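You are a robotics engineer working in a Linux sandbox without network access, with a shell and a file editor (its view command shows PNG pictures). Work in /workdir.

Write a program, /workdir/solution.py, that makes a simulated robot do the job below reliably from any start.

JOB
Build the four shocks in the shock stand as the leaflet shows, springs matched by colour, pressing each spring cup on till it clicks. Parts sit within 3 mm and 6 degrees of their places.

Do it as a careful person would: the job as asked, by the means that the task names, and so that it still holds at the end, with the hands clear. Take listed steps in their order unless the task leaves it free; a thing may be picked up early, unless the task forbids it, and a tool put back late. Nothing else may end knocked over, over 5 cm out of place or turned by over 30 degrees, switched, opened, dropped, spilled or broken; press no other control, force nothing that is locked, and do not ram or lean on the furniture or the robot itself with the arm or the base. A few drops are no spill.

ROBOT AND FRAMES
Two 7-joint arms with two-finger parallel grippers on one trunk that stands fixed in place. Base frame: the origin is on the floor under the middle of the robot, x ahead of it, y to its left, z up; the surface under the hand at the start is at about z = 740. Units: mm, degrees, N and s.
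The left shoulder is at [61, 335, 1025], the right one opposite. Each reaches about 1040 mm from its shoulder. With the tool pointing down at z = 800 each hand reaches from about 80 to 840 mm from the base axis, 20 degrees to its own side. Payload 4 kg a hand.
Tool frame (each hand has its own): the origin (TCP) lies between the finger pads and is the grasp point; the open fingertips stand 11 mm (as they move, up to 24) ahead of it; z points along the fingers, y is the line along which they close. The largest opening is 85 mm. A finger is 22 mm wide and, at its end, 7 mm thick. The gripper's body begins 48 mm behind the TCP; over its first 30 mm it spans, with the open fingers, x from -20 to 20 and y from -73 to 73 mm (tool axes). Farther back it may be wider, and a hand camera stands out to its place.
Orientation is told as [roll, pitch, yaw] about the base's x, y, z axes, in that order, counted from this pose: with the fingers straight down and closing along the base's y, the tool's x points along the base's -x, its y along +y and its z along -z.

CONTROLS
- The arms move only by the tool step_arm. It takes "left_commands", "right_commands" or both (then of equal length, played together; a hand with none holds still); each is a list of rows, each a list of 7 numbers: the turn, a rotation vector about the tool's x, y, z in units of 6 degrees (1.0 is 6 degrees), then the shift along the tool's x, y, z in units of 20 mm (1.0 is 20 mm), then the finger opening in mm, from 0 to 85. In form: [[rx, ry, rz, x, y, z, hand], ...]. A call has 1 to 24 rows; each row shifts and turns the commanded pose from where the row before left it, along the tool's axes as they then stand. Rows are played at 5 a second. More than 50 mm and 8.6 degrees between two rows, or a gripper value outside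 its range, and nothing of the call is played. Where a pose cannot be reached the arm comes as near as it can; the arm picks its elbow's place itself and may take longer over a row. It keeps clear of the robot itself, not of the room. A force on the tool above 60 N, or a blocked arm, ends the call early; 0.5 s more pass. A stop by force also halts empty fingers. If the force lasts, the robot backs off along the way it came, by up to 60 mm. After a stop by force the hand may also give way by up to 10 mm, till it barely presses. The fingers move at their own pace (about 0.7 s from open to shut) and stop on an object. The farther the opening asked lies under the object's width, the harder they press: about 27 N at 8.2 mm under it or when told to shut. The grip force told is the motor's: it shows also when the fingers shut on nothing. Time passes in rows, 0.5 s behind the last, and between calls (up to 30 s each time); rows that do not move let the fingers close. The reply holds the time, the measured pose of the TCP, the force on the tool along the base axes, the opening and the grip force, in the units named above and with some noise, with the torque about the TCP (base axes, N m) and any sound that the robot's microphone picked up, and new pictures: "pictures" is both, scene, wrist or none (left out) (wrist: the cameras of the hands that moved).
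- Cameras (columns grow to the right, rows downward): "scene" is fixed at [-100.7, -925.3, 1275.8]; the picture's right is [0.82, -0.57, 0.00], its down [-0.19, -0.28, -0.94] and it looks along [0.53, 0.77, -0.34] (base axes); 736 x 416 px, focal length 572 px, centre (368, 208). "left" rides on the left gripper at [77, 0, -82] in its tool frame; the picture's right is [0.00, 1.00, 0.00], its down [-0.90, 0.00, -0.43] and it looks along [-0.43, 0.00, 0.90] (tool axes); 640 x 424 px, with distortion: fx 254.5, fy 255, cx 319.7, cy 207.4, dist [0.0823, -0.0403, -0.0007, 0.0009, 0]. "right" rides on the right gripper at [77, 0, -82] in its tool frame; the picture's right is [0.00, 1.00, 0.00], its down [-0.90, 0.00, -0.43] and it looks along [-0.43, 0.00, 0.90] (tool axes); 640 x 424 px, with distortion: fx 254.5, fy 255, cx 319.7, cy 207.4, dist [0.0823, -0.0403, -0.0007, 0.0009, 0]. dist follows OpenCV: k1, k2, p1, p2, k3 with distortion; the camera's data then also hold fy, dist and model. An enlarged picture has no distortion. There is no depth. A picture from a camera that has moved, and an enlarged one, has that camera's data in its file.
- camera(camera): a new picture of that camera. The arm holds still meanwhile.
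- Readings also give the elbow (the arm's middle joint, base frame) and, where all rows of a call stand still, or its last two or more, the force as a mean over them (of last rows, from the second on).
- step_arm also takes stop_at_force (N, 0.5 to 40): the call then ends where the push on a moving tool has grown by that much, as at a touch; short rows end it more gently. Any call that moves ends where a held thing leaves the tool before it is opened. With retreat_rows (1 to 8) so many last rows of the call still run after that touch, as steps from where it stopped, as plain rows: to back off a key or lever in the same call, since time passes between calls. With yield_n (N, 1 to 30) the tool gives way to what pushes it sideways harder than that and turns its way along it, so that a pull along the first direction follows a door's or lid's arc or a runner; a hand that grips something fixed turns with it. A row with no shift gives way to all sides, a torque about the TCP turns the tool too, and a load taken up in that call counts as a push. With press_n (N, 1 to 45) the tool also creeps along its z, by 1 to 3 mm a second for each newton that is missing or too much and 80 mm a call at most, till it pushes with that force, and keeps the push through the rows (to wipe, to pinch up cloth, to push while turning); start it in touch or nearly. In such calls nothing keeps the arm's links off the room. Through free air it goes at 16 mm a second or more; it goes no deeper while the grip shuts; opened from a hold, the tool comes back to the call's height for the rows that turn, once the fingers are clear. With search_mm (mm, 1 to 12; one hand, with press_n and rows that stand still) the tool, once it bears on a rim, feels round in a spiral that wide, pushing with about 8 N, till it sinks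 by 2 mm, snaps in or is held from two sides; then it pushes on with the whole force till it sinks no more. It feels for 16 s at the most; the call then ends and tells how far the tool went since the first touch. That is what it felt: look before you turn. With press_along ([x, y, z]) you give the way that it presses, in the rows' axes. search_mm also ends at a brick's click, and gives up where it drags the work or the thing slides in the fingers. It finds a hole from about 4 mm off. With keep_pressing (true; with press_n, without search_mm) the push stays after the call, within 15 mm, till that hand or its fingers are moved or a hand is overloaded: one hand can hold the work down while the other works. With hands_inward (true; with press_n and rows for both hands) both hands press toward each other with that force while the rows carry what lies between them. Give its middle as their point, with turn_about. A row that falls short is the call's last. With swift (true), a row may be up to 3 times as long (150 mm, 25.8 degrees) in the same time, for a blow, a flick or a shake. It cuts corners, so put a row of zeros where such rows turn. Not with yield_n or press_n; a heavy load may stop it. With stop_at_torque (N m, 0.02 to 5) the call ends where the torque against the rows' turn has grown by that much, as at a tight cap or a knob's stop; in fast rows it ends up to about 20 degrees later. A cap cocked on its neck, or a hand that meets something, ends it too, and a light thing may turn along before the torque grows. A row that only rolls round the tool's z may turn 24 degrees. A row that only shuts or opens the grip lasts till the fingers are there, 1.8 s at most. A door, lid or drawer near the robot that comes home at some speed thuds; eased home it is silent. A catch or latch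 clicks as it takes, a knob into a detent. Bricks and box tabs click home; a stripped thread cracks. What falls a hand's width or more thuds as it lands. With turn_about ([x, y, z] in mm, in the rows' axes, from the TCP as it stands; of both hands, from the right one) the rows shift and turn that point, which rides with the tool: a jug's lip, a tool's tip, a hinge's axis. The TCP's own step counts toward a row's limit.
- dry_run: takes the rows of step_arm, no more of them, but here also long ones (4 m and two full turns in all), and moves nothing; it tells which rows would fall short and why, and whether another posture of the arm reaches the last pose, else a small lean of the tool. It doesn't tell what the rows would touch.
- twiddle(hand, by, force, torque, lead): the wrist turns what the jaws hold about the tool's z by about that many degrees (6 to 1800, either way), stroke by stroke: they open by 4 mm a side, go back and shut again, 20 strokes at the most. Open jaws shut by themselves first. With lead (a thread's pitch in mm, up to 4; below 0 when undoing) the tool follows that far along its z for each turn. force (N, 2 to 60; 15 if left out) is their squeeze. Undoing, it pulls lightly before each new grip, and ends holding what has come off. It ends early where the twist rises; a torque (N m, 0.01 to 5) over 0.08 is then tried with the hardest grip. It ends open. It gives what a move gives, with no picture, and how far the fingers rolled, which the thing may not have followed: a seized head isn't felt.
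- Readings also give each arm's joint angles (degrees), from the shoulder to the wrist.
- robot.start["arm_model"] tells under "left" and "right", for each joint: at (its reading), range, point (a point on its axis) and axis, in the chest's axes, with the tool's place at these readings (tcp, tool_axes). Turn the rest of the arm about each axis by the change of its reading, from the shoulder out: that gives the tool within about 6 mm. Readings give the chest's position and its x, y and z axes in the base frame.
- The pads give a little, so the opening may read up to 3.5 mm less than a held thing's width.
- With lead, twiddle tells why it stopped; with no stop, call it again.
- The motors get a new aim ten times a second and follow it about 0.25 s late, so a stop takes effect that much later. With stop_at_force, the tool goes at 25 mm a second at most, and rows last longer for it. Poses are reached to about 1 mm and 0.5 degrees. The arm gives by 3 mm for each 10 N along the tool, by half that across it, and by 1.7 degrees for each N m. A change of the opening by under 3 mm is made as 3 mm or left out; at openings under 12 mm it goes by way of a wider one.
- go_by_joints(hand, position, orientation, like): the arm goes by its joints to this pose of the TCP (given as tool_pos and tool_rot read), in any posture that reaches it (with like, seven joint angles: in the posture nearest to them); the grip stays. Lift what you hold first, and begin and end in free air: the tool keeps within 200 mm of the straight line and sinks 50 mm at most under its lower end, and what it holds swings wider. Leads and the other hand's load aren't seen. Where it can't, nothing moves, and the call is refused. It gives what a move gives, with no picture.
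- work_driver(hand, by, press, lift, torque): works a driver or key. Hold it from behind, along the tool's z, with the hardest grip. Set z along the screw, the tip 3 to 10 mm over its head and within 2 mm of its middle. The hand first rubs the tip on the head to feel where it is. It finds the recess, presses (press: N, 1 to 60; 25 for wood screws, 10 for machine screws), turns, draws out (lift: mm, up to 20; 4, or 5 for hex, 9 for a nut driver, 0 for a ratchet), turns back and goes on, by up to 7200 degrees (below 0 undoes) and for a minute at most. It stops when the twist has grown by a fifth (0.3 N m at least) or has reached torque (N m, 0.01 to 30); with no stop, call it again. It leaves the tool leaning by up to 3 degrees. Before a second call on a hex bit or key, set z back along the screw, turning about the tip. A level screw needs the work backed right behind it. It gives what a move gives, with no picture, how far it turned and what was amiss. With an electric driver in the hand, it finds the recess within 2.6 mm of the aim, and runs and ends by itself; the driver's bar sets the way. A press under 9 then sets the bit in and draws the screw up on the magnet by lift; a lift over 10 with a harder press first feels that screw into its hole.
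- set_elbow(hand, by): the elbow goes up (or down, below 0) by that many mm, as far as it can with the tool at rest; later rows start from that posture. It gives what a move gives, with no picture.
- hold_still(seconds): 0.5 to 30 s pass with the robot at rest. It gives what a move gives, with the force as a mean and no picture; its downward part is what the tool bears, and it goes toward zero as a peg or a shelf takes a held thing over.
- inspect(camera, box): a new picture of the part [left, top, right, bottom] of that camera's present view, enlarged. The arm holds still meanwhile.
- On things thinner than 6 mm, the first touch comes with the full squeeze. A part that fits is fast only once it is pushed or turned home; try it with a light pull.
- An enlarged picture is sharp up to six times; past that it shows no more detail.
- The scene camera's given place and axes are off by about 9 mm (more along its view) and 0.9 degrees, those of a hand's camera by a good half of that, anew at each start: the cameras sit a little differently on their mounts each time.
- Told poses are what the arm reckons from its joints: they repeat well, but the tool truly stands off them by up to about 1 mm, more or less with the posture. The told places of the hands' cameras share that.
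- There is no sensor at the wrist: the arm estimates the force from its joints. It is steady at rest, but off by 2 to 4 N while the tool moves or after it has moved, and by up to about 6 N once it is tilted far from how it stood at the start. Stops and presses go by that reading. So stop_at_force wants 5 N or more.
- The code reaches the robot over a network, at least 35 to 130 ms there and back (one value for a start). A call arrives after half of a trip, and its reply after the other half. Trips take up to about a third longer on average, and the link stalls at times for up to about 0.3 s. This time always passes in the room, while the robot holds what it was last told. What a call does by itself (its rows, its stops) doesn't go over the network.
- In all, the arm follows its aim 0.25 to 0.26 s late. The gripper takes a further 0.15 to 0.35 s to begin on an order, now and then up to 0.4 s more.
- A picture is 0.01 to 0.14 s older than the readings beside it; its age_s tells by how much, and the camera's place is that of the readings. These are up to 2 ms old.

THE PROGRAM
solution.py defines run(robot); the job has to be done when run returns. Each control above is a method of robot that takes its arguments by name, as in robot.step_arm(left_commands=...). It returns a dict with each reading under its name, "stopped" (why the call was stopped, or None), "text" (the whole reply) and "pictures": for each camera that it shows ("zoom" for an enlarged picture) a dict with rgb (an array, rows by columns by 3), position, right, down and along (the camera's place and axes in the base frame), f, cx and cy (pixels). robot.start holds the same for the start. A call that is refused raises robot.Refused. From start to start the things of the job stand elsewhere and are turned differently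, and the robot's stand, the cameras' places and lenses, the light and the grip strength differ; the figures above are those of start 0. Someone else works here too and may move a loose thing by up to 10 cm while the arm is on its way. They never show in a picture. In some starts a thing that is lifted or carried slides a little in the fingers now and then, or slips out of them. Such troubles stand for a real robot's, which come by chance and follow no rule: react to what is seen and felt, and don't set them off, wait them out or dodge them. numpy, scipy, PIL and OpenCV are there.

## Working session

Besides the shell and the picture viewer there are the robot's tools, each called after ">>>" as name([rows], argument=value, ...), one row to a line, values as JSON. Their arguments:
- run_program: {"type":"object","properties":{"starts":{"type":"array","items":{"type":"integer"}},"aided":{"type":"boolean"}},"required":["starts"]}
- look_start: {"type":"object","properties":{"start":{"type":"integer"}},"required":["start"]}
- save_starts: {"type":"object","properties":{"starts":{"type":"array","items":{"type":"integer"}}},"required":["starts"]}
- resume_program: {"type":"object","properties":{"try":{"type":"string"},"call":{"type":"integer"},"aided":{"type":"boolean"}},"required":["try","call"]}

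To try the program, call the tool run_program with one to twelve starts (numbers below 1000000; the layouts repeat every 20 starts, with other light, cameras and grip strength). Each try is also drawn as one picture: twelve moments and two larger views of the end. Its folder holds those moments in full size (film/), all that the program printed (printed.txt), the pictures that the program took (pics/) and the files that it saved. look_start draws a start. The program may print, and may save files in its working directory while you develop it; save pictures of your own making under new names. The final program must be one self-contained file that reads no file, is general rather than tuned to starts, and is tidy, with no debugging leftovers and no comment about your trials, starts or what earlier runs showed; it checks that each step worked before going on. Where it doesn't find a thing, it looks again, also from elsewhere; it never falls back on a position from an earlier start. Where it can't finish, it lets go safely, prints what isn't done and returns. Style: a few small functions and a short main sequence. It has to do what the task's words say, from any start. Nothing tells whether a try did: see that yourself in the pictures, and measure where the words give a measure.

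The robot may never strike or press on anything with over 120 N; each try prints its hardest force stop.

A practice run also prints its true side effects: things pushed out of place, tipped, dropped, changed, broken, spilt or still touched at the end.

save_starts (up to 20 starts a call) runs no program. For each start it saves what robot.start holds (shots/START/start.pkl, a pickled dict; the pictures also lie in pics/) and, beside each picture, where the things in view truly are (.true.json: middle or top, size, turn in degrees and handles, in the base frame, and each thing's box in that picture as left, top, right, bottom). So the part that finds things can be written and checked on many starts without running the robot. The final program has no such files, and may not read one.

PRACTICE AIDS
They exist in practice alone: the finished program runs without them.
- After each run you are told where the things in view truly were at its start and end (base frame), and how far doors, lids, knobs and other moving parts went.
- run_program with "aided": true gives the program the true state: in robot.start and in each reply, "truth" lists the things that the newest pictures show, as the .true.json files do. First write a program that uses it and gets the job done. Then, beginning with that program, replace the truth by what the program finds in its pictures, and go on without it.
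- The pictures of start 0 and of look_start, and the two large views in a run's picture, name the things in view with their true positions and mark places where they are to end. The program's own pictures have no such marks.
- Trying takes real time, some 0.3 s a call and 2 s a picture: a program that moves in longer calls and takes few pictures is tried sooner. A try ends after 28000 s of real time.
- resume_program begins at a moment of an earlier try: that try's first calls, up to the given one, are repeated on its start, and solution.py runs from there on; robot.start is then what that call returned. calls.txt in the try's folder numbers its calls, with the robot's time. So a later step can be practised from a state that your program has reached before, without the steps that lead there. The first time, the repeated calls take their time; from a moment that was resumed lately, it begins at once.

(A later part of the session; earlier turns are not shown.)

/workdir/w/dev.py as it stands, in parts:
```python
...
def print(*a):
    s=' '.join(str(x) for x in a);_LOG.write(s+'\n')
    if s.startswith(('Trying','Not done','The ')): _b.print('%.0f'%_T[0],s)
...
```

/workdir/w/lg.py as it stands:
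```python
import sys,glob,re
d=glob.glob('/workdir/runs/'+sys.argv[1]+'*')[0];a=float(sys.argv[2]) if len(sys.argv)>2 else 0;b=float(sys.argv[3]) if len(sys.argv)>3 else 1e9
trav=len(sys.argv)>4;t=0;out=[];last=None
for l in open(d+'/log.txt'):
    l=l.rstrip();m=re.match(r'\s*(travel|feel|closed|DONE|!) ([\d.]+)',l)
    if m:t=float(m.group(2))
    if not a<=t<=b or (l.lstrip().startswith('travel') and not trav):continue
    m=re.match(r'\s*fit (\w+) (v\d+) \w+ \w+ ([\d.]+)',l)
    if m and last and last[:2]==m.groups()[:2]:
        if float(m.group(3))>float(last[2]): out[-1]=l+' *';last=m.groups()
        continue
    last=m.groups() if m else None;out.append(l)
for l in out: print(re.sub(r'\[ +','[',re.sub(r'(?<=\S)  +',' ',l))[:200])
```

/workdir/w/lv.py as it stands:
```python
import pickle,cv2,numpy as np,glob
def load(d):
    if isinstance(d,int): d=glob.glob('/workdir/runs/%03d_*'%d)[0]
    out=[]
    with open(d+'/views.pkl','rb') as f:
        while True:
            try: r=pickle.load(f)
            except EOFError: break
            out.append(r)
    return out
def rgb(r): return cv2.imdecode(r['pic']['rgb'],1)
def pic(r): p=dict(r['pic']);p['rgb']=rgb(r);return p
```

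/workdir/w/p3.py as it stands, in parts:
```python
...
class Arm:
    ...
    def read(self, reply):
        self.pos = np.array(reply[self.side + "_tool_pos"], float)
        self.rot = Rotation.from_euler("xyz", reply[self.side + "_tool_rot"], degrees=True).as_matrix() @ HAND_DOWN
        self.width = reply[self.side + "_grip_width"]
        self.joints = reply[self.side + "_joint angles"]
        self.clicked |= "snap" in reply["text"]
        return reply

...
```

```bash
cd /workdir; cat w/p2.py; cat w/dev.py
```

```text
# ---------------------------------------------------------------- the things

@dataclass(eq=False)
class Thing:
    """The stand or a part. Its axis is the z of rot and begins at pos, at the end that is down once built."""
    kind: str
    colour: str
    pos: np.ndarray
    rot: np.ndarray
    score: float = 0.0

    @property
    def axis(self):
        return self.rot[:, 2]

    @property
    def sort(self):
        return self.kind, self.colour

    @property
    def length(self):
        return LENGTH[self.sort]

    @property
    def middle(self):
        return self.at(self.length / 2)

    def at(self, height):
        return self.pos + height * self.axis

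    def placed(self, points):
        return self.pos + points @ self.rot.T

    def carried(self, pos, rot):
        return replace(self, pos=pos + rot @ self.pos, rot=rot @ self.rot)

    def relative(self, pos, rot):
        return replace(self, pos=rot.T @ (self.pos - pos), rot=rot.T @ self.rot)

    def posed(self, middle, rot):
        return replace(self, pos=middle - self.length / 2 * rot[:, 2], rot=rot)

    def spun(self, by):
        return replace(self, rot=self.rot @ turn(UP * by))

    def nudged(self, move, pivot):
        spin = turn(move[3:])
        return self.carried(pivot - spin @ pivot + move[:3], spin)

    def cloud(self):
        """Points all over its surface."""
        found = []
        for _, profile, x in pieces(*self.sort):
            heights, radii = np.array(profile).T
            levels = np.linspace(heights[0], heights[-1], int(np.ptp(heights) / 9) + 2)
            found.append(rings(tuple(zip(levels, np.interp(levels, heights, radii))), x, 12))
        return self.placed(np.vstack(found))

    def coincides(self, other):
        return np.linalg.norm(self.middle - other.middle) < 14 and angle(self.axis, other.axis) < 35

    def overlaps(self, other):
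        mine, its = (np.linspace(thing.at(6), thing.at(thing.length - 6), 12) for thing in (self, other))
        return np.linalg.norm(mine[:, None] - its, axis=2).min() < 15


def pieces(kind, colour):
    """A thing's shape as convex turned pieces: shade, profile of (height, radius), place along the thing's x."""
    n = LENGTH[kind, colour]
    if kind == "stand":
        return [("blue" if x < 0 else "warm", ((10, 16.1), (33.5, 16.1), (34, 15.6)), x) for _, x in SOCKETS]
    if kind == "spring":
        return [(colour, ((0.7, 12), (n - 0.7, 12)), 0)]
    if kind == "cup":
        return [("dark", ((0, 8.7), (2.5, 13), (9, 13), (13, 8)), 0)]
    body = 0.556 * n - 8
    return [(colour, ((8, 9.5), (10, 11.5), (22, 11.5)), 0), (colour, ((25.5, 12.8), (31.5, 12.8)), 0),
            (None, ((31.5, 10), (body, 10), (body + 7, 6.5)), 0),
            ("dark", ((n - 28, 4), (n - 25, 6.5), (n - 22, 6.5), (n - 20, 4.5)), 0),
            ("dark", ((n - 20, 4.5), (n - 4.5, 4.5), (n - 2, 3.7), (n - 0.7, 2.4), (n, 0.5)), 0)]


@lru_cache(maxsize=None)
def rings(profile, x=0, count=48):
    """Points round each circle of a profile."""
    around = np.arange(count) * 2 * np.pi / count
    return np.array([(x + r * np.cos(a), r * np.sin(a), height) for height, r in profile for a in around])


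# ---------------------------------------------------------------- pictures

def camera_axes(picture):
    return Rotation.from_matrix(np.array([picture["right"], picture["down"], picture["along"]]).T).as_matrix()


def white_of(rgb):
    """The colour of grey in this camera."""
    pixels = rgb.reshape(-1, 3).astype(np.float32)
    return np.median(pixels[(pixels.min(1) > 0.7 * pixels.max(1)) & (pixels.max(1) > 70)], axis=0)


class View:
    """An enlarged picture with its camera, as maps of how blue, how orange and how dark each pixel is."""

    def __init__(self, picture, position, white, mount, fingers):
        self.told = position, camera_axes(picture)
        self.f, self.centre = picture["f"], np.array([picture["cx"], picture["cy"]]) - 0.5
        self.size, self.fingers = np.array(picture["rgb"].shape[1::-1]), fingers
        self.set_mount(mount)
        balanced = np.minimum(picture["rgb"] / white, 255 / white.max())
        red, green, blue = np.moveaxis(cv2.GaussianBlur(balanced, (0, 0), 0.6), 2, 0)
        self.maps = {"blue": np.maximum((blue - (red + green) / 2) / (blue + 0.3), -0.1) / 0.45,
                     "orange": np.maximum((red - green) / (red + 0.15), 0.0) / 0.3,
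                     "dark": (1 - np.minimum(np.maximum(red, blue), 1.0)) / 0.6,
                     "warm": ((red - blue) / (red + 0.4)).clip(0, 0.5) / 0.4}
        self.busy = cv2.blur(np.hypot(*np.gradient(cv2.GaussianBlur(np.log(green + 0.2), (0, 0), 1))), (5, 5))

    def set_mount(self, mount):
        """Corrects the camera's told place by a shift and a turn in its own axes."""
        pos, axes = self.told
        self.pos, self.axes = pos + axes @ mount[:3], axes @ turn(mount[3:])

    def project(self, points):
        local = (points - self.pos) @ self.axes
        return self.f * local[..., :2] / np.maximum(local[..., 2:], 1.0) + self.centre

    def scale(self, point):
        """Pixels to a millimetre."""
        return self.f / max((point - self.pos) @ self.axes[:, 2], 30.0)

    def hull(self, points):
        """Which of the points make up their outline, in turn."""
        return cv2.convexHull(self.project(points).astype(np.float32), returnPoints=False)[:, 0]

    def covers(self, points, pixels, margin):
        """Which pixels lie within a margin in mm round a convex body."""
        polygon = self.project(points[self.hull(points)])
        outward = unit(np.roll(polygon, -1, 0) - polygon) @ QUARTER
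        return (pixels @ outward.T - (polygon * outward).sum(1) < margin * self.scale(points.mean(0))).all(1)


def sample(image, pixels):
    flat = pixels.reshape(len(pixels), -1, 2).astype(np.float32)
    return cv2.remap(image, flat, None, cv2.INTER_LINEAR, borderMode=cv2.BORDER_REPLICATE).reshape(pixels.shape[:-1])


# ---------------------------------------------------------------- fitting a thing to pictures

def trace(thing, view, loop):
    """Points a millimetre apart on the outline of the thing's own points, with their pixels and outward normals."""
    loop = loop[view.hull(thing.placed(loop))]
    loop = np.vstack([loop, loop[:1]])
    steps = np.diff(view.project(thing.placed(loop)), axis=0)
    run = np.r_[0, np.cumsum(np.linalg.norm(steps, axis=1))] / view.scale(thing.middle)
    marks = np.arange(0, run[-1], 1.0)
    points = np.array([np.interp(marks, run, column) for column in loop.T]).T
    normals = unit(steps)[np.searchsorted(run, marks, side="right") - 1] @ QUARTER
    return points, view.project(thing.placed(points)), normals


def outlines(thing, view, others):
    """The thing's edges as (shade, sort, points, pixels, normals, which of them can be seen)."""
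    own = [(shade, rings(profile, x)) for shade, profile, x in pieces(thing.kind, thing.colour)]
    bodies = [(shade, thing.placed(loop), loop) for shade, loop in own]
    bodies += [(shade, other.placed(rings(profile, x)), None) for other in others
               for shade, profile, x in pieces(other.kind, other.colour)]
    edges = [(shade, "coil" if thing.kind == "spring" else "rim", loop) for shade, loop in own if shade]
    facing = angle(thing.axis, view.pos - thing.pos)
    if thing.kind == "cup" and facing < 75:
        edges += [("dark", "crease", rings(((13, 5),))), ("dark", "crease", rings(((13, 8),)))]
    if thing.kind == "cup" and facing > 105:
        edges += [("dark", "bore", rings(((0, 7),))), ("dark", "spigot", rings(((0, 8.7),)))]
    for shade, sort, loop in edges:
        points, pixels, normals = trace(thing, view, loop)
        distance = np.linalg.norm(thing.placed(loop.mean(0)) - view.pos)
        seen = ((pixels > 3) & (pixels < view.size - 4)).all(1)
        for finger in view.fingers:
            seen &= ~view.covers(finger, pixels, 1.0)
        for its_shade, body, its_loop in bodies:
            in_front = np.linalg.norm(body.mean(0) - view.pos) < distance
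            alike = sort in ("rim", "coil") and (its_shade == shade or {its_shade, shade} == {"warm", "orange"})
            if its_loop is not loop and (in_front or alike):
                seen &= ~view.covers(body, pixels, 0.0 if alike and its_loop is not None else 1.0)
        yield shade, sort, points, pixels, normals, seen


def nearest_edges(view, shade, sort, pixels, normals, scale, reach):
    """How many pixels along the normals the picture's edges lie from the given ones, and how strong they are."""
    span = max(scale * (min(reach, 1.5) if sort == "crease" else reach), 2.0)
    across = np.arange(-span - 2, span + 2, 0.5)
    along = scale * (np.linspace(-3.6, 3.6, 13) if sort == "coil" else np.array([-0.4, 0, 0.4]))
    band = sample(view.maps[shade], pixels[:, None, None] + across[:, None, None] * normals[:, None, None]
                  + along[:, None] * (normals @ QUARTER)[:, None, None])
    profile = np.maximum.accumulate(band.max(2)[:, ::-1], 1)[:, ::-1] if sort == "coil" else band.mean(2)
    blur = max(1.5, 0.5 * scale)
    drop = -4 * blur * gaussian_filter1d(profile, blur, axis=1, order=1, mode="nearest")
    drop = {"crease": 4 * abs(drop), "bore": 2 * drop, "spigot": -2 * drop}.get(sort, drop)
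    best = 1 + np.argmax((drop * np.exp(-0.5 * (across / span) ** 2))[:, 1:-1], axis=1)
    before, peak, after = (drop[np.arange(len(best)), best + k] for k in (-1, 0, 1))
    shift = np.clip((before - after) / np.minimum(2 * (before - 2 * peak + after), -1e-6), -1, 1)
    return across[best] + shift / 2, peak


class Match:
    """A thing's outline paired with the edges that a view shows within reach of it."""

    def __init__(self, thing, view, others, reach):
        self.view, self.scale, self.close, self.seen, pairs = view, view.scale(thing.middle), 0, 0, []
        for shade, sort, points, pixels, normals, seen in outlines(thing, view, others):
            offset, strength = nearest_edges(view, shade, sort, pixels, normals, self.scale, reach)
            found = seen & (strength > 0.25)
            pairs.append((points[found], (pixels + offset[:, None] * normals)[found], normals[found]))
            self.close += (found & (abs(offset) < max(0.7 * self.scale, 1.0))).sum()
            self.seen += seen.sum()
        self.points, self.targets, self.normals = map(np.concatenate, zip(*pairs))

    def misfit(self, thing):
        return ((self.view.project(thing.placed(self.points)) - self.targets) * self.normals).sum(1) / self.scale


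def settle(misfit, x, reach):
    """Robust least squares; x is counted in standard deviations from what was expected."""
    one = np.eye(len(x))
    for _ in range(4):
        errors = misfit(x)
        slopes = np.array([misfit(x + 1e-3 * step) - errors for step in one]) / 1e-3
        weighted = slopes * 2 / (1 + (3 * errors / reach) ** 2)
        x = x - np.linalg.solve(weighted @ slopes.T + one, weighted @ errors + x)
    return x


def fit(thing, views, others=(), slack=LOOSE, pivot=None, reach=4.0):
    """The thing moved to where the views show it; its score is the share of its outline that is found."""
    pivot, x, now = thing.middle if pivot is None else pivot, np.zeros(6), thing
    for limit in [r for r in (8, 6, 4, 3, 2, 1.5, 1, 1) if r <= reach]:
        matches = [Match(now, view, others, limit) for view in views]
        x = settle(lambda x: np.concatenate([m.misfit(thing.nudged(x * slack, pivot)) for m in matches]), x, limit)
        now = thing.nudged(x * slack, pivot)
    matches = [Match(now, view, others, 1.5) for view in views]
    return replace(now, score=sum(m.close for m in matches) / (sum(m.seen for m in matches) + 5))


def likeliest(things):
    return max(things, key=lambda thing: thing.score)


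def fit_cup(guess, views, others):
    """A cup's outline hardly tells how it lies, so its fit begins upright, leaning, on its side and upside down."""
    middle = fit(guess, views, others).middle
    best = likeliest(fit(guess.posed(middle, rot), views, others, reach=1.5) for rot in turns(0, 20) + turns(20, 21))
    if best.score < 0.85:
        starts = [guess.posed(guess.middle + 3 * UP, rot) for rot in turns(90, 30)]
        starts += [guess.posed(guess.middle + (x, y, -3), turn(Y * 180)) for x, y in product((-3, 0, 3), repeat=2)]
        best = likeliest([best] + [fit(start, views, others, reach=3) for start in starts])
    return replace(best, score=best.score * min(1.0, 2 * guess.score))


def fit_mount(stands, views):
    """The camera's mount that makes the stands seen in several views one and the same, and that stand."""
    matches = [Match(stand, view, (), 1.5) for stand, view in zip(stands, views)]
    first = Thing("stand", "both", stands[0].pos * [1, 1, 0] + TABLE * UP, turn(UP * bearing(stands[0].rot[:, 0])))

    def apply(x):
        for view in views:
            view.set_mount(x[:6] * MOUNT)
        return first.nudged(x[6:] * [10, 10, 0, 0.1, 0.1, 6], first.pos)

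    x = np.zeros(12)
    for limit in (50, 5, 1, 1):
        x = settle(lambda x: np.concatenate([m.misfit(apply(x)) for m in matches]), x, limit)
    return x[:6] * MOUNT, apply(x)


# ---------------------------------------------------------------- searching pictures for things

def turns(tilt, step):
    """Turns that tilt an axis this much to all sides, about step degrees apart."""
    count = int(360 / step * np.sin(np.radians(tilt))) + 1
    return [turn(UP * 360 * k / count) @ turn(Y * tilt) for k in range(count)]


def poses(kind, colour, askew):
    """The ways that a thing may stand or lie, or hang askew on the stand."""
    if kind == "stand":
        return [Thing(kind, colour, TABLE * UP, turn(UP * yaw)) for yaw in range(0, 360, 5)]
    step, tilts, heights = {"shock": (6, [90], [0, 12]), "spring": (10, [0, 90], [3]), "cup": (30, [0], [3])}[kind]
    if askew:
        step, tilts, heights = {"shock": (9, range(0, 121, 9), range(0, 37, 12)),
                                "spring": (15, range(0, 91, 15), range(0, 101, 10)),
                                "cup": (30, [0], range(2, 131, 8))}[kind]
    found, half = [], LENGTH[kind, colour] / 2
    for tilt, height in product(tilts, heights):
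        middle = TABLE + height + half * abs(np.cos(np.radians(tilt))) + 12 * np.sin(np.radians(tilt))
        found += [Thing(kind, colour, middle * UP - half * rot[:, 2], rot) for rot in turns(tilt, step)]
    return found


def probes(thing):
    """For each shade, points just inside and just outside the thing's flanks."""
    found = {}
    sideways = rings(((0, 1),), 0, 12)
    sideways = sideways[abs(sideways @ thing.rot[2]) < 0.2]
    for shade, profile, x in pieces(thing.kind, thing.colour):
        heights, radii = np.array(profile).T
        for height in np.linspace(heights[0] + 2, heights[-1] - 2, int(np.ptp(heights) / 14) + 2) if shade else ():
            radius = np.interp(height, heights, radii)
            found.setdefault(shade, []).append([x * X + height * UP + r * sideways for r in (radius - 2, radius + 4)])
    return {shade: thing.placed(np.concatenate(pairs, axis=1)) for shade, pairs in found.items()}


def guesses(kind, colour, views, centre, radius, askew=False):
    """The likeliest places for a thing, from the space that all views show filled with its shades."""
    cells = np.arange(-radius - 70, radius + 70, CELL)
    grid = np.stack(np.meshgrid(centre[0] + cells, centre[1] + cells, [0.0], indexing="ij"), -1)[:, :, 0]

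    @lru_cache(maxsize=None)
    def solid(view, shade):
        size = int({"spring": 7, "cup": 5}.get(kind, 2) * view.scale(centre)) | 1
        image = cv2.morphologyEx(view.maps[shade].clip(0, 1.5), cv2.MORPH_CLOSE, np.ones((size, size)))
        for finger in view.fingers:
            cv2.fillConvexPoly(image, view.project(finger[view.hull(finger)]).astype(np.int32), 0)
        image[[0, -1]] = image[:, [0, -1]] = 0
        return cv2.GaussianBlur(image, (0, 0), view.scale(centre))

    @lru_cache(maxsize=None)
    def filled(shade, level):
        return np.min([sample(solid(view, shade), view.project(grid + level * CELL * UP)) for view in views], axis=0)

    def mean_at(shade, points):
        steps = np.round(points / CELL).astype(int)
        return sum(np.roll(filled(shade, z // 2 * 2), (-x, -y), (0, 1)) for x, y, z in steps) / len(steps)

    found = []
    for model in poses(kind, colour, askew):
        score = np.min([mean_at(shade, inner) - mean_at(shade, outer)
                        for shade, (inner, outer) in probes(model).items()], axis=0)
        for i, j in np.argwhere((score > 0.15) & (score == cv2.dilate(score, np.ones((9, 9))))):
            found.append(replace(model, pos=model.pos + grid[i, j], score=score[i, j]))
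    found = sorted(found, key=lambda guess: -guess.score)[:600]
    return distinct(found, lambda a, b: a.coincides(b) or kind == "cup" and a.overlaps(b))


def distinct(things, same, merit=lambda thing: thing.score):
    """The things, the best first, without those that are the same as a better one."""
    kept = []
    for thing in sorted(things, key=merit, reverse=True):
        if not any(same(thing, other) for other in kept):
            kept.append(thing)
    return kept


def at_rest(part):
    """The part with its y level, and upright or level where it nearly is."""
    tilt = angle(part.axis, UP)
    tilt = 0 if tilt < 6 else 180 if tilt > 174 else 90 if abs(tilt - 90) < 3 else tilt
    return part.posed(part.middle, turn(UP * bearing(part.axis)) @ turn(Y * tilt))


def clutter(views, part, points):
    """How much the views show at these points other than the part and a plain surface."""
    edges = [sample(view.busy, view.project(points)[:, None])[:, 0] * view.scale(part.middle)
             * ~view.covers(part.cloud(), view.project(points), 2.0) for view in views]
    return np.mean(np.clip(np.array(edges) / 0.05 - 0.5, 0, 1))

# ---- development logging
import pickle as _pk, builtins as _b, time as _t, inspect as _ins
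_LOG=open('log.txt','w',buffering=1);_N=[0];_TR=[None];_T=[0]
def print(*a):
    s=' '.join(str(x) for x in a);_LOG.write(s+'\n')
    if s.startswith(('Trying','Not done','The ')): _b.print('%.0f'%_T[0],s)
np.set_printoptions(suppress=True,precision=1,linewidth=200)
_NAMES={('shock','blue'):'short shock',('shock','orange'):'long shock',('spring','blue'):'short coil',('spring','orange'):'long coil',('cup','dark'):'cup',('stand','both'):'stand'}
def _err(t):
    T=[x for x in _TR[0] or [] if _NAMES[t.kind,t.colour] in x['name']]
    if not T: return ''
    b=min(T,key=lambda x:np.linalg.norm(t.middle-x['centre']));return 'err %s tilt %.0f/%s'%(t.middle-b['centre'],angle(t.axis,UP),b['tilt'])
def _d(t): return '%s %s %.2f at %s ax %s'%(t.kind,t.colour,t.score,t.middle,np.round(t.axis*100).astype(int))
_read=Arm.read
def _r(s,reply):
    s.reply=reply;_read(s,reply);s.push=reply[s.side+'_wrist_force'][2];_T[0]=reply['time_s']
    if reply.get('stopped') or 'heard' in reply['text']: print('     !',reply['time_s'],s.side,s.pos,'F',s.push,'w',s.width,(reply['stopped'] or '')[:150],reply.get('heard',''))
    return reply
Arm.read=_r
_look=Arm.look
def _l(s,points,margin=0):
    got=[];rb=s.robot
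    class _R:
        def hold_still(_,**k): return rb.hold_still(**k)
        def inspect(_,**k): got.append(rb.inspect(**k));return got[-1]
    s.robot=_R()
    try: v=_look(s,points,margin)
    finally: s.robot=rb
    pic=dict(got[-1]['pictures']['zoom']);pic['rgb']=cv2.imencode('.png',pic['rgb'])[1]
    v.index=_N[0];_N[0]+=1;_TR[0]=got[-1].get('truth');tag=_ins.stack()[1].function
    rec=dict(new=1,tag=tag,side=s.side,pic=pic,pos=s.pos,rot=s.rot,width=s.width,eye=s.eye,white=s.white,mount=s.mount,truth=_TR[0],t=_T[0],points=points,held=None if not s.held else dict(s.held.__dict__),fingers=v.fingers)
    with open('views.pkl','ab') as f:_pk.dump(rec,f)
    return v
Arm.look=_l
_travel=Arm.travel
def _tr(s,pos,rot):
    w=s.winding(pos,rot);_travel(s,pos,rot);print('        travel',_T[0],s.side,pos,'w%d D%d lean%d'%(w,s.stretch(pos,rot),angle(rot[:,2],-UP)),'q',np.round(s.joints).astype(int))
Arm.travel=_tr
_feel=Arm.feel_to
def _fe(s,pos,*a,**k):
    r=_feel(s,pos,*a,**k);print('    feel',_T[0],s.side,'goal',pos,'off',s.pos-pos,'F',s.push);return r
Arm.feel_to=_fe
_fit=fit
def fit(thing,views,others=(),slack=LOOSE,pivot=None,reach=4.0):
    r=_fit(thing,views,others,slack,pivot,reach);who=_ins.currentframe().f_back.f_code.co_name
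    if who in('pick','measure_held','renew_stand','is_seated','line_up','aim_at'):
        print('    fit',who,'v%d'%views[-1].index,_d(r),'moved',r.middle-thing.middle,'%.1f'%angle(r.axis,thing.axis),_err(r))
        with open('fits.pkl','ab') as f:_pk.dump((who,[v.index for v in views],thing.__dict__,[o.__dict__ for o in others],slack,pivot,reach,r.__dict__),f)
    return r
def _wrap(name,after):
    f=globals()[name]
    def g(*a,**k):
        t=_t.process_time();r=f(*a,**k);after(r,_t.process_time()-t,*a);return r
    globals()[name]=g
_wrap('calibrate',lambda r,t,b,a:print('CAL',a.side,a.mount,_err(b.stand),'yaw %.1f'%bearing(b.stand.rot[:,0]),'v%d'%_N[0]))
_wrap('scan',lambda r,t,b,c,rad,w:print('  scan',c,rad,'v%d cpu %.1f'%(r[1][0].index,t),*['\n      '+_d(x)+' '+_err(x) for x in r[0]]))
_wrap('best_pick',lambda r,t,*a:print('  pick',r[0].side,_d(r[1]),'heldax',np.round(r[2].axis*100),'yaw %.0f cpu %.1f'%(tilt_and_yaw(hand_pose(r[1],r[2])[1])[1],t)))
_wrap('best_handover',lambda r,t,*a:print('  handover',_d(r[0]),'heldax',np.round(r[1].axis*100),'cpu %.1f'%t))
_wrap('close_on',lambda r,t,a,*x:print('  closed',_T[0],a.side,a.width,'F',a.push,'grip',a.reply[a.side+'_grasp_force']))
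_wrap('install',lambda r,t,b,s:print('DONE',_T[0],s.kind,s.pos[0]))
```

```bash
cd /workdir; python3 w/lg.py 025_start222 1500 3000 | grep -v '^      cup' | head -120; cat w/sv.py
```

```text
  scan [491.3 -67. 755. ] 85 v136 cpu 38.5
  scan [324. 183.5 755. ] 160 v138 cpu 26.5
  scan [546.1 61.5 755. ] 85 v140 cpu 51.8
  scan [324. -76.5 755. ] 160 v142 cpu 26.0
  scan [491.8 -67.7 755. ] 85 v144 cpu 35.4
  scan [480. 521.5 755. ] 160 v146 cpu 15.2
  scan [635.9 583.9 755. ] 85 v148 cpu 11.5
  scan [480. -414.5 755. ] 160 v150 cpu 5.7
  scan [610. 183.5 755. ] 160 v152 cpu 27.2
  scan [610. -76.5 755. ] 160 v154 cpu 21.3
  scan [491.4 -67.8 755. ] 85 v156 cpu 39.4
  pick left cup dark 0.96 at [491.2 -67.7 748.8] ax [0 50 87] heldax [-41. 0. -91.] yaw 81 cpu 0.9
    feel 1847.2 left goal [489.5 -65.4 822.1] off [-1. 0.7 -1.1] F 1.6
    fit pick v158 cup dark 0.87 at [492.1 -67.8 748.6] ax [0 52 86] moved [0.8 -0. -0.2] 1.2
    feel 1850.5 left goal [490.3 -65. 806.9] off [0.2 -0.2 0.2] F 0.6
     ! 1851.8 left [490.1 -65.7 801.5] F 1.8 w 39.6 stopped in row 4 (left hand): the force on the tool changed by as much as was asked; the commanded pose now lies on the row's line, as far along as 
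    feel 1851.8 left goal [490.3 -65. 771.9] off [-0.2 -0.7 29.6] F 1.8
Trying again: the fingers met something beside the cup.
  scan [490.1 -65.7 755. ] 85 v159 cpu 40.7
  scan [480. 53.5 755. ] 160 v161 cpu 55.0
  scan [491.2 -66.9 755. ] 85 v163 cpu 36.9
  scan [480. 313.5 755. ] 160 v165 cpu 25.1
  scan [480. -206.5 755. ] 160 v167 cpu 24.7
  scan [491.2 -67.5 755. ] 85 v169 cpu 36.8
  scan [324. 183.5 755. ] 160 v171 cpu 25.5
  scan [544. 63.2 755. ] 85 v173 cpu 53.9
  scan [324. -76.5 755. ] 160 v175 cpu 26.6
  scan [491.6 -67.6 755. ] 85 v177 cpu 41.4
  scan [480. 521.5 755. ] 160 v179 cpu 17.4
  scan [635.4 625. 755. ] 85 v181 cpu 13.2
  scan [480. -414.5 755. ] 160 v183 cpu 3.4
  scan [610. 183.5 755. ] 160 v185 cpu 23.5
  scan [610. -76.5 755. ] 160 v187 cpu 24.9
  scan [491.5 -67.6 755. ] 85 v189 cpu 38.4
  pick left cup dark 0.96 at [491.2 -67.6 749.6] ax [0 50 87] heldax [-41. 0. -91.] yaw 117 cpu 0.8
    feel 2371.2 left goal [496.1 -64.2 822.4] off [-0.7 -0.6 0.2] F 2.4
    fit pick v191 cup dark 0.83 at [492.1 -68. 749.2] ax [-1 52 85] moved [0.8 -0.4 -0.4] 1.3
    feel 2373.7 left goal [496.8 -64.1 807. ] off [-0.2 0.1 -0.9] F 1.5
     ! 2375.3 left [497.6 -64.2 798. ] F 1.3 w 39.6 stopped in row 5 (left hand): the force on the tool changed by as much as was asked; the commanded pose now lies on the row's line, as far along as 
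    feel 2375.3 left goal [496.8 -64.1 772. ] off [0.8 -0.1 26. ] F 1.3
Trying again: the fingers met something beside the cup.
  scan [497.6 -64.2 755. ] 85 v192 cpu 32.6
  scan [480. 53.5 755. ] 160 v194 cpu 51.4
  scan [491.3 -66.9 755. ] 85 v196 cpu 35.7
  scan [480. 313.5 755. ] 160 v198 cpu 22.2
  scan [480. -206.5 755. ] 160 v200 cpu 25.3
  scan [491.4 -67.3 755. ] 85 v202 cpu 36.6
  scan [324. 183.5 755. ] 160 v204 cpu 26.7
  scan [324. -76.5 755. ] 160 v206 cpu 25.7
  scan [492. -67.7 755. ] 85 v208 cpu 48.1
  scan [480. 521.5 755. ] 160 v210 cpu 17.8
  scan [635.8 584. 755. ] 85 v212 cpu 17.9
  scan [480. -414.5 755. ] 160 v214 cpu 5.1
  scan [610. 183.5 755. ] 160 v216 cpu 33.3
  scan [610. -76.5 755. ] 160 v218 cpu 34.7
  scan [491.1 -67.7 755. ] 85 v220 cpu 47.3
  pick right cup dark 0.97 at [491.3 -67.7 749.5] ax [-1 50 87] heldax [41. 0. -91.] yaw -134 cpu 0.9
    feel 2870.9 right goal [483.8 -62.5 821.2] off [-0.4 0.6 0.1] F 2.2
    fit pick v222 cup dark 0.88 at [490.9 -67.9 749.4] ax [1 50 87] moved [-0.4 -0.2 -0.1] 0.7
    feel 2873.5 right goal [483.6 -62.6 806.1] off [0. 0.2 -0.2] F 3.3
    feel 2875.9 right goal [483.6 -62.6 771.1] off [-0.9 -0.7 -0.4] F 4.0
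  closed 2878.2 right 25.2 F 3.1 grip 27.5
    fit renew_stand v223 stand both 0.83 at [492.7 53.9 757. ] ax [0 0 100] moved [0.2 0.4 0. ] 0.0
    fit measure_held v224 cup dark 0.90 at [479.9 -10.8 909.6] ax [2 -6 100] moved [-0.7 -2.4 -0.3] 13.8 *
    feel 2892.6 right goal [475.9 -18.4 881.8] off [0.4 2.9 1.9] F 10.8
    fit is_seated v225 cup dark 0.96 at [479.7 -11.4 860.3] ax [0 0 100] moved [-0.3 -0.3 0.7] 0.4
    feel 2900.1 right goal [480. -11.1 898.6] off [0.7 0.2 -1.1] F 4.6
     ! 2906.2 right [479.5 -11.2 894.5] F 3.5 w 12.0 snap
DONE 2910.7 cup 66.0
# show logged fits: sv.py run view... (refit with the present code)
from tv import *
def fits(d):
    out=[]
    with open(d+'/fits.pkl','rb') as f:
        while True:
            try: out.append(pickle.load(f))
            except EOFError: return out
if __name__=='__main__':
    d=glob.glob('/workdir/runs/'+sys.argv[1]+'*')[0];L=load(d);F=fits(d);ims=[]
    for i in map(int,sys.argv[2:]):
        v=mk(L[i]);c=[f for f in F if f[1][-1]==i]
        if not c: ims.append(draw(v,[]));continue
        who,vs,t,oth,slack,pivot,reach,r=max(c,key=lambda f:f[-1]['score']);oth=[Thing(**o) for o in oth]
        f=fit(Thing(**t),[mk(L[k]) for k in vs],oth,slack,pivot,reach);print(i,who,round(r['score'],2),round(f.score,2),f.middle-Thing(**r).middle,Match(f,v,oth,1.5).seen)
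        ims.append(draw(v,[f],oth))
    mont(ims,'/workdir/w/a.png',3 if len(ims)>4 else 2,640)
```

View /workdir/runs/025_start223/film.png

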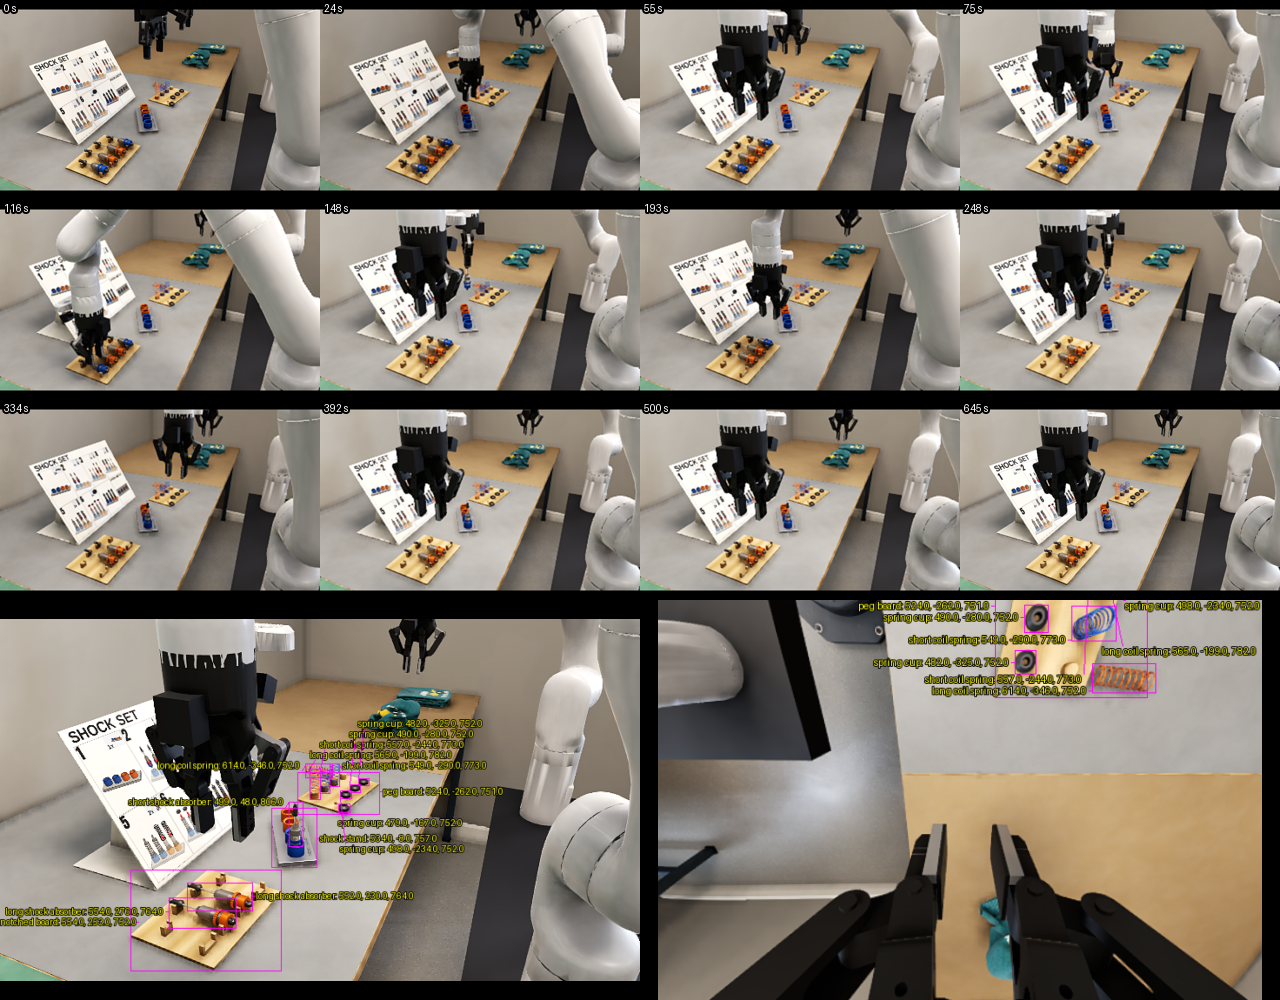

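```bash
cd /workdir/runs; for d in */; do [ -f $d/log.txt ] || continue; n=$(grep -c "left the fingers" $d/log.txt); if [ $n -gt 0 ]; then echo "== $d $(grep -c '^DONE' $d/log.txt) done"; python3 - $d <<'E'
import sys,re
L=open(sys.argv[1]+'/log.txt').read().split('\n')
for i,l in enumerate(L):
    if 'left the fingers' in l:
        prev=[x for x in L[:i] if x.startswith(('  pick','  handover'))][-1]
        cl=[x for x in L[:i] if x.startswith('  closed')][-1]
        ev=[x for x in L[max(0,i-3):i] if x.startswith('     !')]
        print('   ',prev[:34],'|',cl[:28],'|',(ev[-1][:52] if ev else L[i-1][:52]))
E
fi; done; ls | wc -l
```

```text
== 010_start46/ 3 done
      pick left shock orange 0.71 at [ |   closed 221.2 left 19.2 F 1 |      ! 223.9 left [470.1 361.  915.3] F 1.6 w 0.0 st
      handover shock orange 0.81 at [4 |   closed 256.4 right 8.9 F 0 |      ! 264.7 right [ 527.5  122.5 1033.4] F 0.1 w 0.
      pick left shock orange 0.82 at [ |   closed 397.6 left 18.9 F 1 |      ! 398.9 left [481.7 347.9 821.2] F 0.1 w 0.0 st
== 010_start55/ 1 done
      handover shock blue 0.78 at [430 |   closed 376.9 right 9.0 F 1 |      ! 399.4 right [533.8 155.4 885. ] F 1.9 w 0.0 s
== 011_start106/ 12 done
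      pick left spring orange 0.89 at  |   closed 602.6 left 23.6 F 0 |      ! 604.2 left [505.3 -47.8 866.3] F 0.3 w 0.0 st
      pick right cup dark 0.95 at [ 48 |   closed 745.0 right 24.8 F  |      ! 746.3 right [ 489.  -143.3  820.7] F -1.2 w 0
== 011_start112/ 3 done
      handover shock orange 0.75 at [4 |   closed 306.3 right 8.8 F - |      ! 355.2 right [ 378.   137.  1041.1] F -0.1 w 0
== 012_start133/ 9 done
      handover cup dark 0.80 at [430.  |   closed 779.8 left 24.0 F - |      ! 781.1 right [423.8 -23.7 973.9] F 1.2 w 39.2 
== 012_start139/ 8 done
      handover cup dark 0.93 at [430.  |   closed 760.3 left 26.0 F - |      ! 771.0 left [407.7  86.2 929.1] F -1.2 w 0.0 s
== 016_start201/ 12 done
      pick right spring orange 0.86 at |   closed 647.5 right 23.9 F  |      ! 651.9 right [547.5  -3.9 970.1] F -0.6 w 0.0 
== 025_start218/ 12 done
      pick right spring orange 0.88 at |   closed 634.9 right 23.5 F  |      ! 640.2 right [502.6 -39.7 969.8] F 1.0 w 0.0 s
== 025_start222/ 12 done
      handover shock orange 0.74 at [4 |   closed 304.2 right 8.8 F 0 |      ! 311.6 right [ 444.   -30.4 1018.9] F 0.8 w 0.
      pick right cup dark 0.98 at [ 48 |   closed 935.9 right 24.8 F  |      ! 940.3 right [493.6 -27.  921.9] F 1.0 w 0.0 s
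== 025_start223/ 1 done
      handover shock blue 0.88 at [430 |   closed 137.4 right 8.7 F 0 |      ! 152.5 right [497.9  46.4 965. ] F 0.5 w 0.0 s
94
```

```bash
cd /workdir/runs; for d in */; do [ -f $d/log.txt ] || continue; if grep -q "^Not done" $d/log.txt; then echo "$d $(grep '^Not done' $d/log.txt | cut -c1-100)"; fi; done; cat 025_start223/printed.txt; cat 025_start222/printed.txt
```

```text
009_start22/ Not done, 2 of 12 parts are in: a shock could not be put in.
010_start24/ Not done, 0 of 12 parts are in: the left camera could not be calibrated.
010_start46/ Not done, 3 of 12 parts are in: a shock could not be put in.
010_start55/ Not done, 1 of 12 parts are in: a shock could not be put in.
011_start112/ Not done, 3 of 12 parts are in: no orange shock was found.
012_start112/ Not done, 8 of 12 parts are in: a cup could not be put in.
012_start123/ Not done, 8 of 12 parts are in: a cup could not be put in.
012_start125/ Not done, 8 of 12 parts are in: a cup could not be put in.
012_start127/ Not done, 8 of 12 parts are in: a cup could not be put in.
012_start131/ Not done, 8 of 12 parts are in: a cup could not be put in.
012_start133/ Not done, 9 of 12 parts are in: a cup could not be put in.
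012_start137/ Not done, 8 of 12 parts are in: a cup could not be put in.
012_start138/ Not done, 8 of 12 parts are in: a cup could not be put in.
012_start139/ Not done, 8 of 12 parts are in: a cup could not be put in.
012_start141/ Not done, 11 of 12 parts are in: a cup could not be put in.
025_start223/ Not done, as no blue shock was found. Still to be put in: blue shock, orange shock, orange shock, bl
152 Trying again: the part left the fingers.
630 Not done, as no blue shock was found. Still to be put in: blue shock, orange shock, orange shock, blue spring, blue spring, orange spring, orange spring, dark cup, dark cup, dark cup, dark cup.
312 Trying again: the part left the fingers.
940 Trying again: the part left the fingers.
990 Trying again: the fingers met something beside the cup.
1152 Trying again: the fingers met something beside the cup.
1211 Trying again: the fingers met something beside the cup.
1268 Trying again: the fingers met something beside the cup.
1327 Trying again: the fingers met something beside the cup.
1852 Trying again: the fingers met something beside the cup.
2375 Trying again: the fingers met something beside the cup.
```

```bash
cd /workdir/w; cat plan.py; cat tv.py; cat mk.sh; cat ed.py
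```

```text
import sys,pickle,time,json,glob
src=''.join(open('/workdir/w/'+f).read() for f in('p1.py','p2.py','p3.py','p4.py'))
exec(compile(src,'sol','exec'))
np.set_printoptions(precision=0,suppress=True,linewidth=200)
NAMES={'short shock':('shock','blue'),'long shock':('shock','orange'),'short coil':('spring','blue'),'long coil':('spring','orange'),'spring cup':('cup','dark')}
clutter=lambda *a:0
def room(arm,pos,rot,op,pts):
    b=arm.boxes(op);o=abs(((pts-pos)@rot)[:,None]-b[:,0])-b[:,1];return (np.linalg.norm(o.clip(0),axis=2)+o.max(2).clip(None,0)).min()
for i in map(int,sys.argv[1:]):
    class R: start=pickle.load(open(f'/workdir/shots/{i}/start.pkl','rb'))
    T={}
    for f in glob.glob(f'/workdir/shots/{i}/pics/*.true.json'):
        j=json.load(open(f))
        for t in (j if isinstance(j,list) else j['things']): T[t['name'],tuple(t['centre'])]=t
    B=Bench(R);lf=None
    for t in T.values():
        c=np.array(t['centre'],float)
        if 'stand' in t['name']: B.stand=Thing('stand','both',c-17*UP,turn(UP*t['yaw']))
        if 'leaflet' in t['name']: lf=np.array([(u,-96+.505*z,z-133) for u in range(-210,211,10) for z in range(0,266,10)])@turn(UP*(t['yaw'])).T+c
        for n,(k,col) in NAMES.items():
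            if n in t['name']:
                rot=turn(UP*(t['yaw']-90 if t['tilt']>45 else 180))@turn(Y*t['tilt']);B.loose.append(Thing(k,col,c-rot[:,2]*LENGTH[k,col]/2,rot,1))
    out=[]
    for seat in seats():
        P=[p for p in B.loose if (p.kind,p.colour)==(seat.kind,seat.colour)]
        if not P: out.append('MISSING');continue
        p=P[0];arm,end,held,w=best_pick(B,p,[],seat);pos,rot=hand_pose(end,held);B.loose.remove(p)
        obs=np.vstack([t.cloud() for t in B.loose+B.fixtures()])
        s='%s%s pick %s t%d w%d c%d lf%d'%(seat.kind[:2],seat.colour[0],arm.side[0],angle(rot[:,2],-UP),arm.winding(pos,rot),room(arm,pos,rot,w+14,obs),room(arm,pos,rot,w+14,lf))
        flag=min(room(arm,pos,rot,w+14,obs),room(arm,pos,rot,w+14,lf))<6 or angle(rot[:,2],-UP)>1
        arm.held=held;arm.width=w
        if held.axis[2]>-.7:
            part,h2,w2=best_handover(B,arm,seat);g=hand_pose(part,held);tk=B.other(arm);t=hand_pose(part,h2)
            lat=np.array(list(product(np.linspace(-1,1,9),repeat=3)));hand=np.vstack([m+h*lat for m,h in arm.boxes(w+14)])@g[1].T+g[0]
            s+=' | give t%d w%d take t%d w%d c%d'%(angle(g[1][:,2],-UP),arm.winding(*g),angle(t[1][:,2],-UP),tk.winding(*t),room(tk,*t,w2+24,hand));arm.held=None;arm=tk;held=h2
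            flag|=seat.kind=='spring' or (i==0)
        c,st=best_placing(B,arm,held,seat);pos,rot=hand_pose(B.in_base(st),held)
        obs=np.vstack([B.stand.cloud()]+[B.in_base(t).cloud() for t in B.built if t.pos[0]!=seat.pos[0]])
        s+=' | put %s t%d w%d c%d lf%d cost%.1f'%(arm.side[0],angle(rot[:,2],-UP),arm.winding(pos,rot),room(arm,pos,rot,TOP_GRIP[seat.kind][0]+14,obs),room(arm,pos,rot,40,lf),c)
        if flag or c>3 or room(arm,pos,rot,40,lf)<15: out.append(s)
        arm.held=None;B.built.append(seat)
    print(i,*out,sep='\n   ')
import sys,pickle,time;sys.path.insert(0,'/workdir/w')
from lv import *;from mont import mont
src=''.join(open('/workdir/w/'+f).read() for f in('p1.py','p2.py','p3.py','p4.py'))
exec(compile(src,'sol','exec'))
np.set_printoptions(precision=1,suppress=True,linewidth=200)
_wh={}
def mk(r,d=None,mount=None):
    a=Arm.__new__(Arm);a.eye=r['eye'];w=r['white']
    if w[0]==1:
        k=(d,r['side'])
        if k not in _wh:_wh[k]=white_of(cv2.imread(f"/workdir/runs/{d}/pics/000_{r['side']}.png")[:,:,::-1])
        w=_wh[k]
    f=r.get('fingers')
    if f is None: f=corners(a.boxes(r['width'])[:4])@r['rot'].T+r['pos']
    p=pic(r);v=View(p,r['pos']+r['rot']@r['eye'][0] if r.get('new') else np.array(p['position'],float),w,r['mount'] if mount is None else mount,f);v.rgb=p['rgb'];v.rec=r
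    c=r['points'].mean(0);v.aim=c,np.abs(r['points']-c)[:,:2].max()
    return v
def draw(v,things,others=(),up=1):
    im=np.ascontiguousarray(v.rgb[:,:,::-1]);im=cv2.resize(im,None,fx=up,fy=up,interpolation=cv2.INTER_CUBIC)
    for f in v.fingers: cv2.polylines(im,[(v.project(f[v.hull(f)])*up).astype(np.int32)],True,(255,255,0),1)
    for t in things:
        oth=[o for o in others if o is not t]
        for shade,sort,pts,px,n,seen in outlines(t,v,oth):
            off,st=nearest_edges(v,shade,sort,px,n,v.scale(t.middle),1.5);ok=(st>.25)&(abs(off)<max(.7*v.scale(t.middle),1))
            for p,s,o in zip(px,seen,ok):
                if s: cv2.circle(im,tuple((((p+.5)*up-.5)*16).astype(int)),14,(0,255,0) if o else(255,0,255),-1,cv2.LINE_AA,4)
        cv2.putText(im,'%.2f'%t.score,tuple((v.project(t.middle)*up).astype(int)),0,.5,(255,255,255),1)
    return im
RUNS=['007_start24','008_start46','008_start34','008_start55','008_start16','008_start70']
def tr(r,name): return [t for t in r['truth'] if name in t['name']]
cd /workdir; cat w/p1.py w/p2.py w/p3.py w/p4.py w/dev.py > solution.py; python3 -c "import ast;ast.parse(open('solution.py').read())"
def ed(f,*pairs):
    p=open('/workdir/w/'+f).read()
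    for a,b in zip(pairs[::2],pairs[1::2]):
        assert p.count(a)==1,(f,p.count(a),a)
        p=p.replace(a,b)
    open('/workdir/w/'+f,'w').write(p)
def between(f,a,b,new):
    p=open('/workdir/w/'+f).read();i=p.index(a);j=p.index(b,i) if b else len(p)
    open('/workdir/w/'+f,'w').write(p[:i]+new+p[j:])
```

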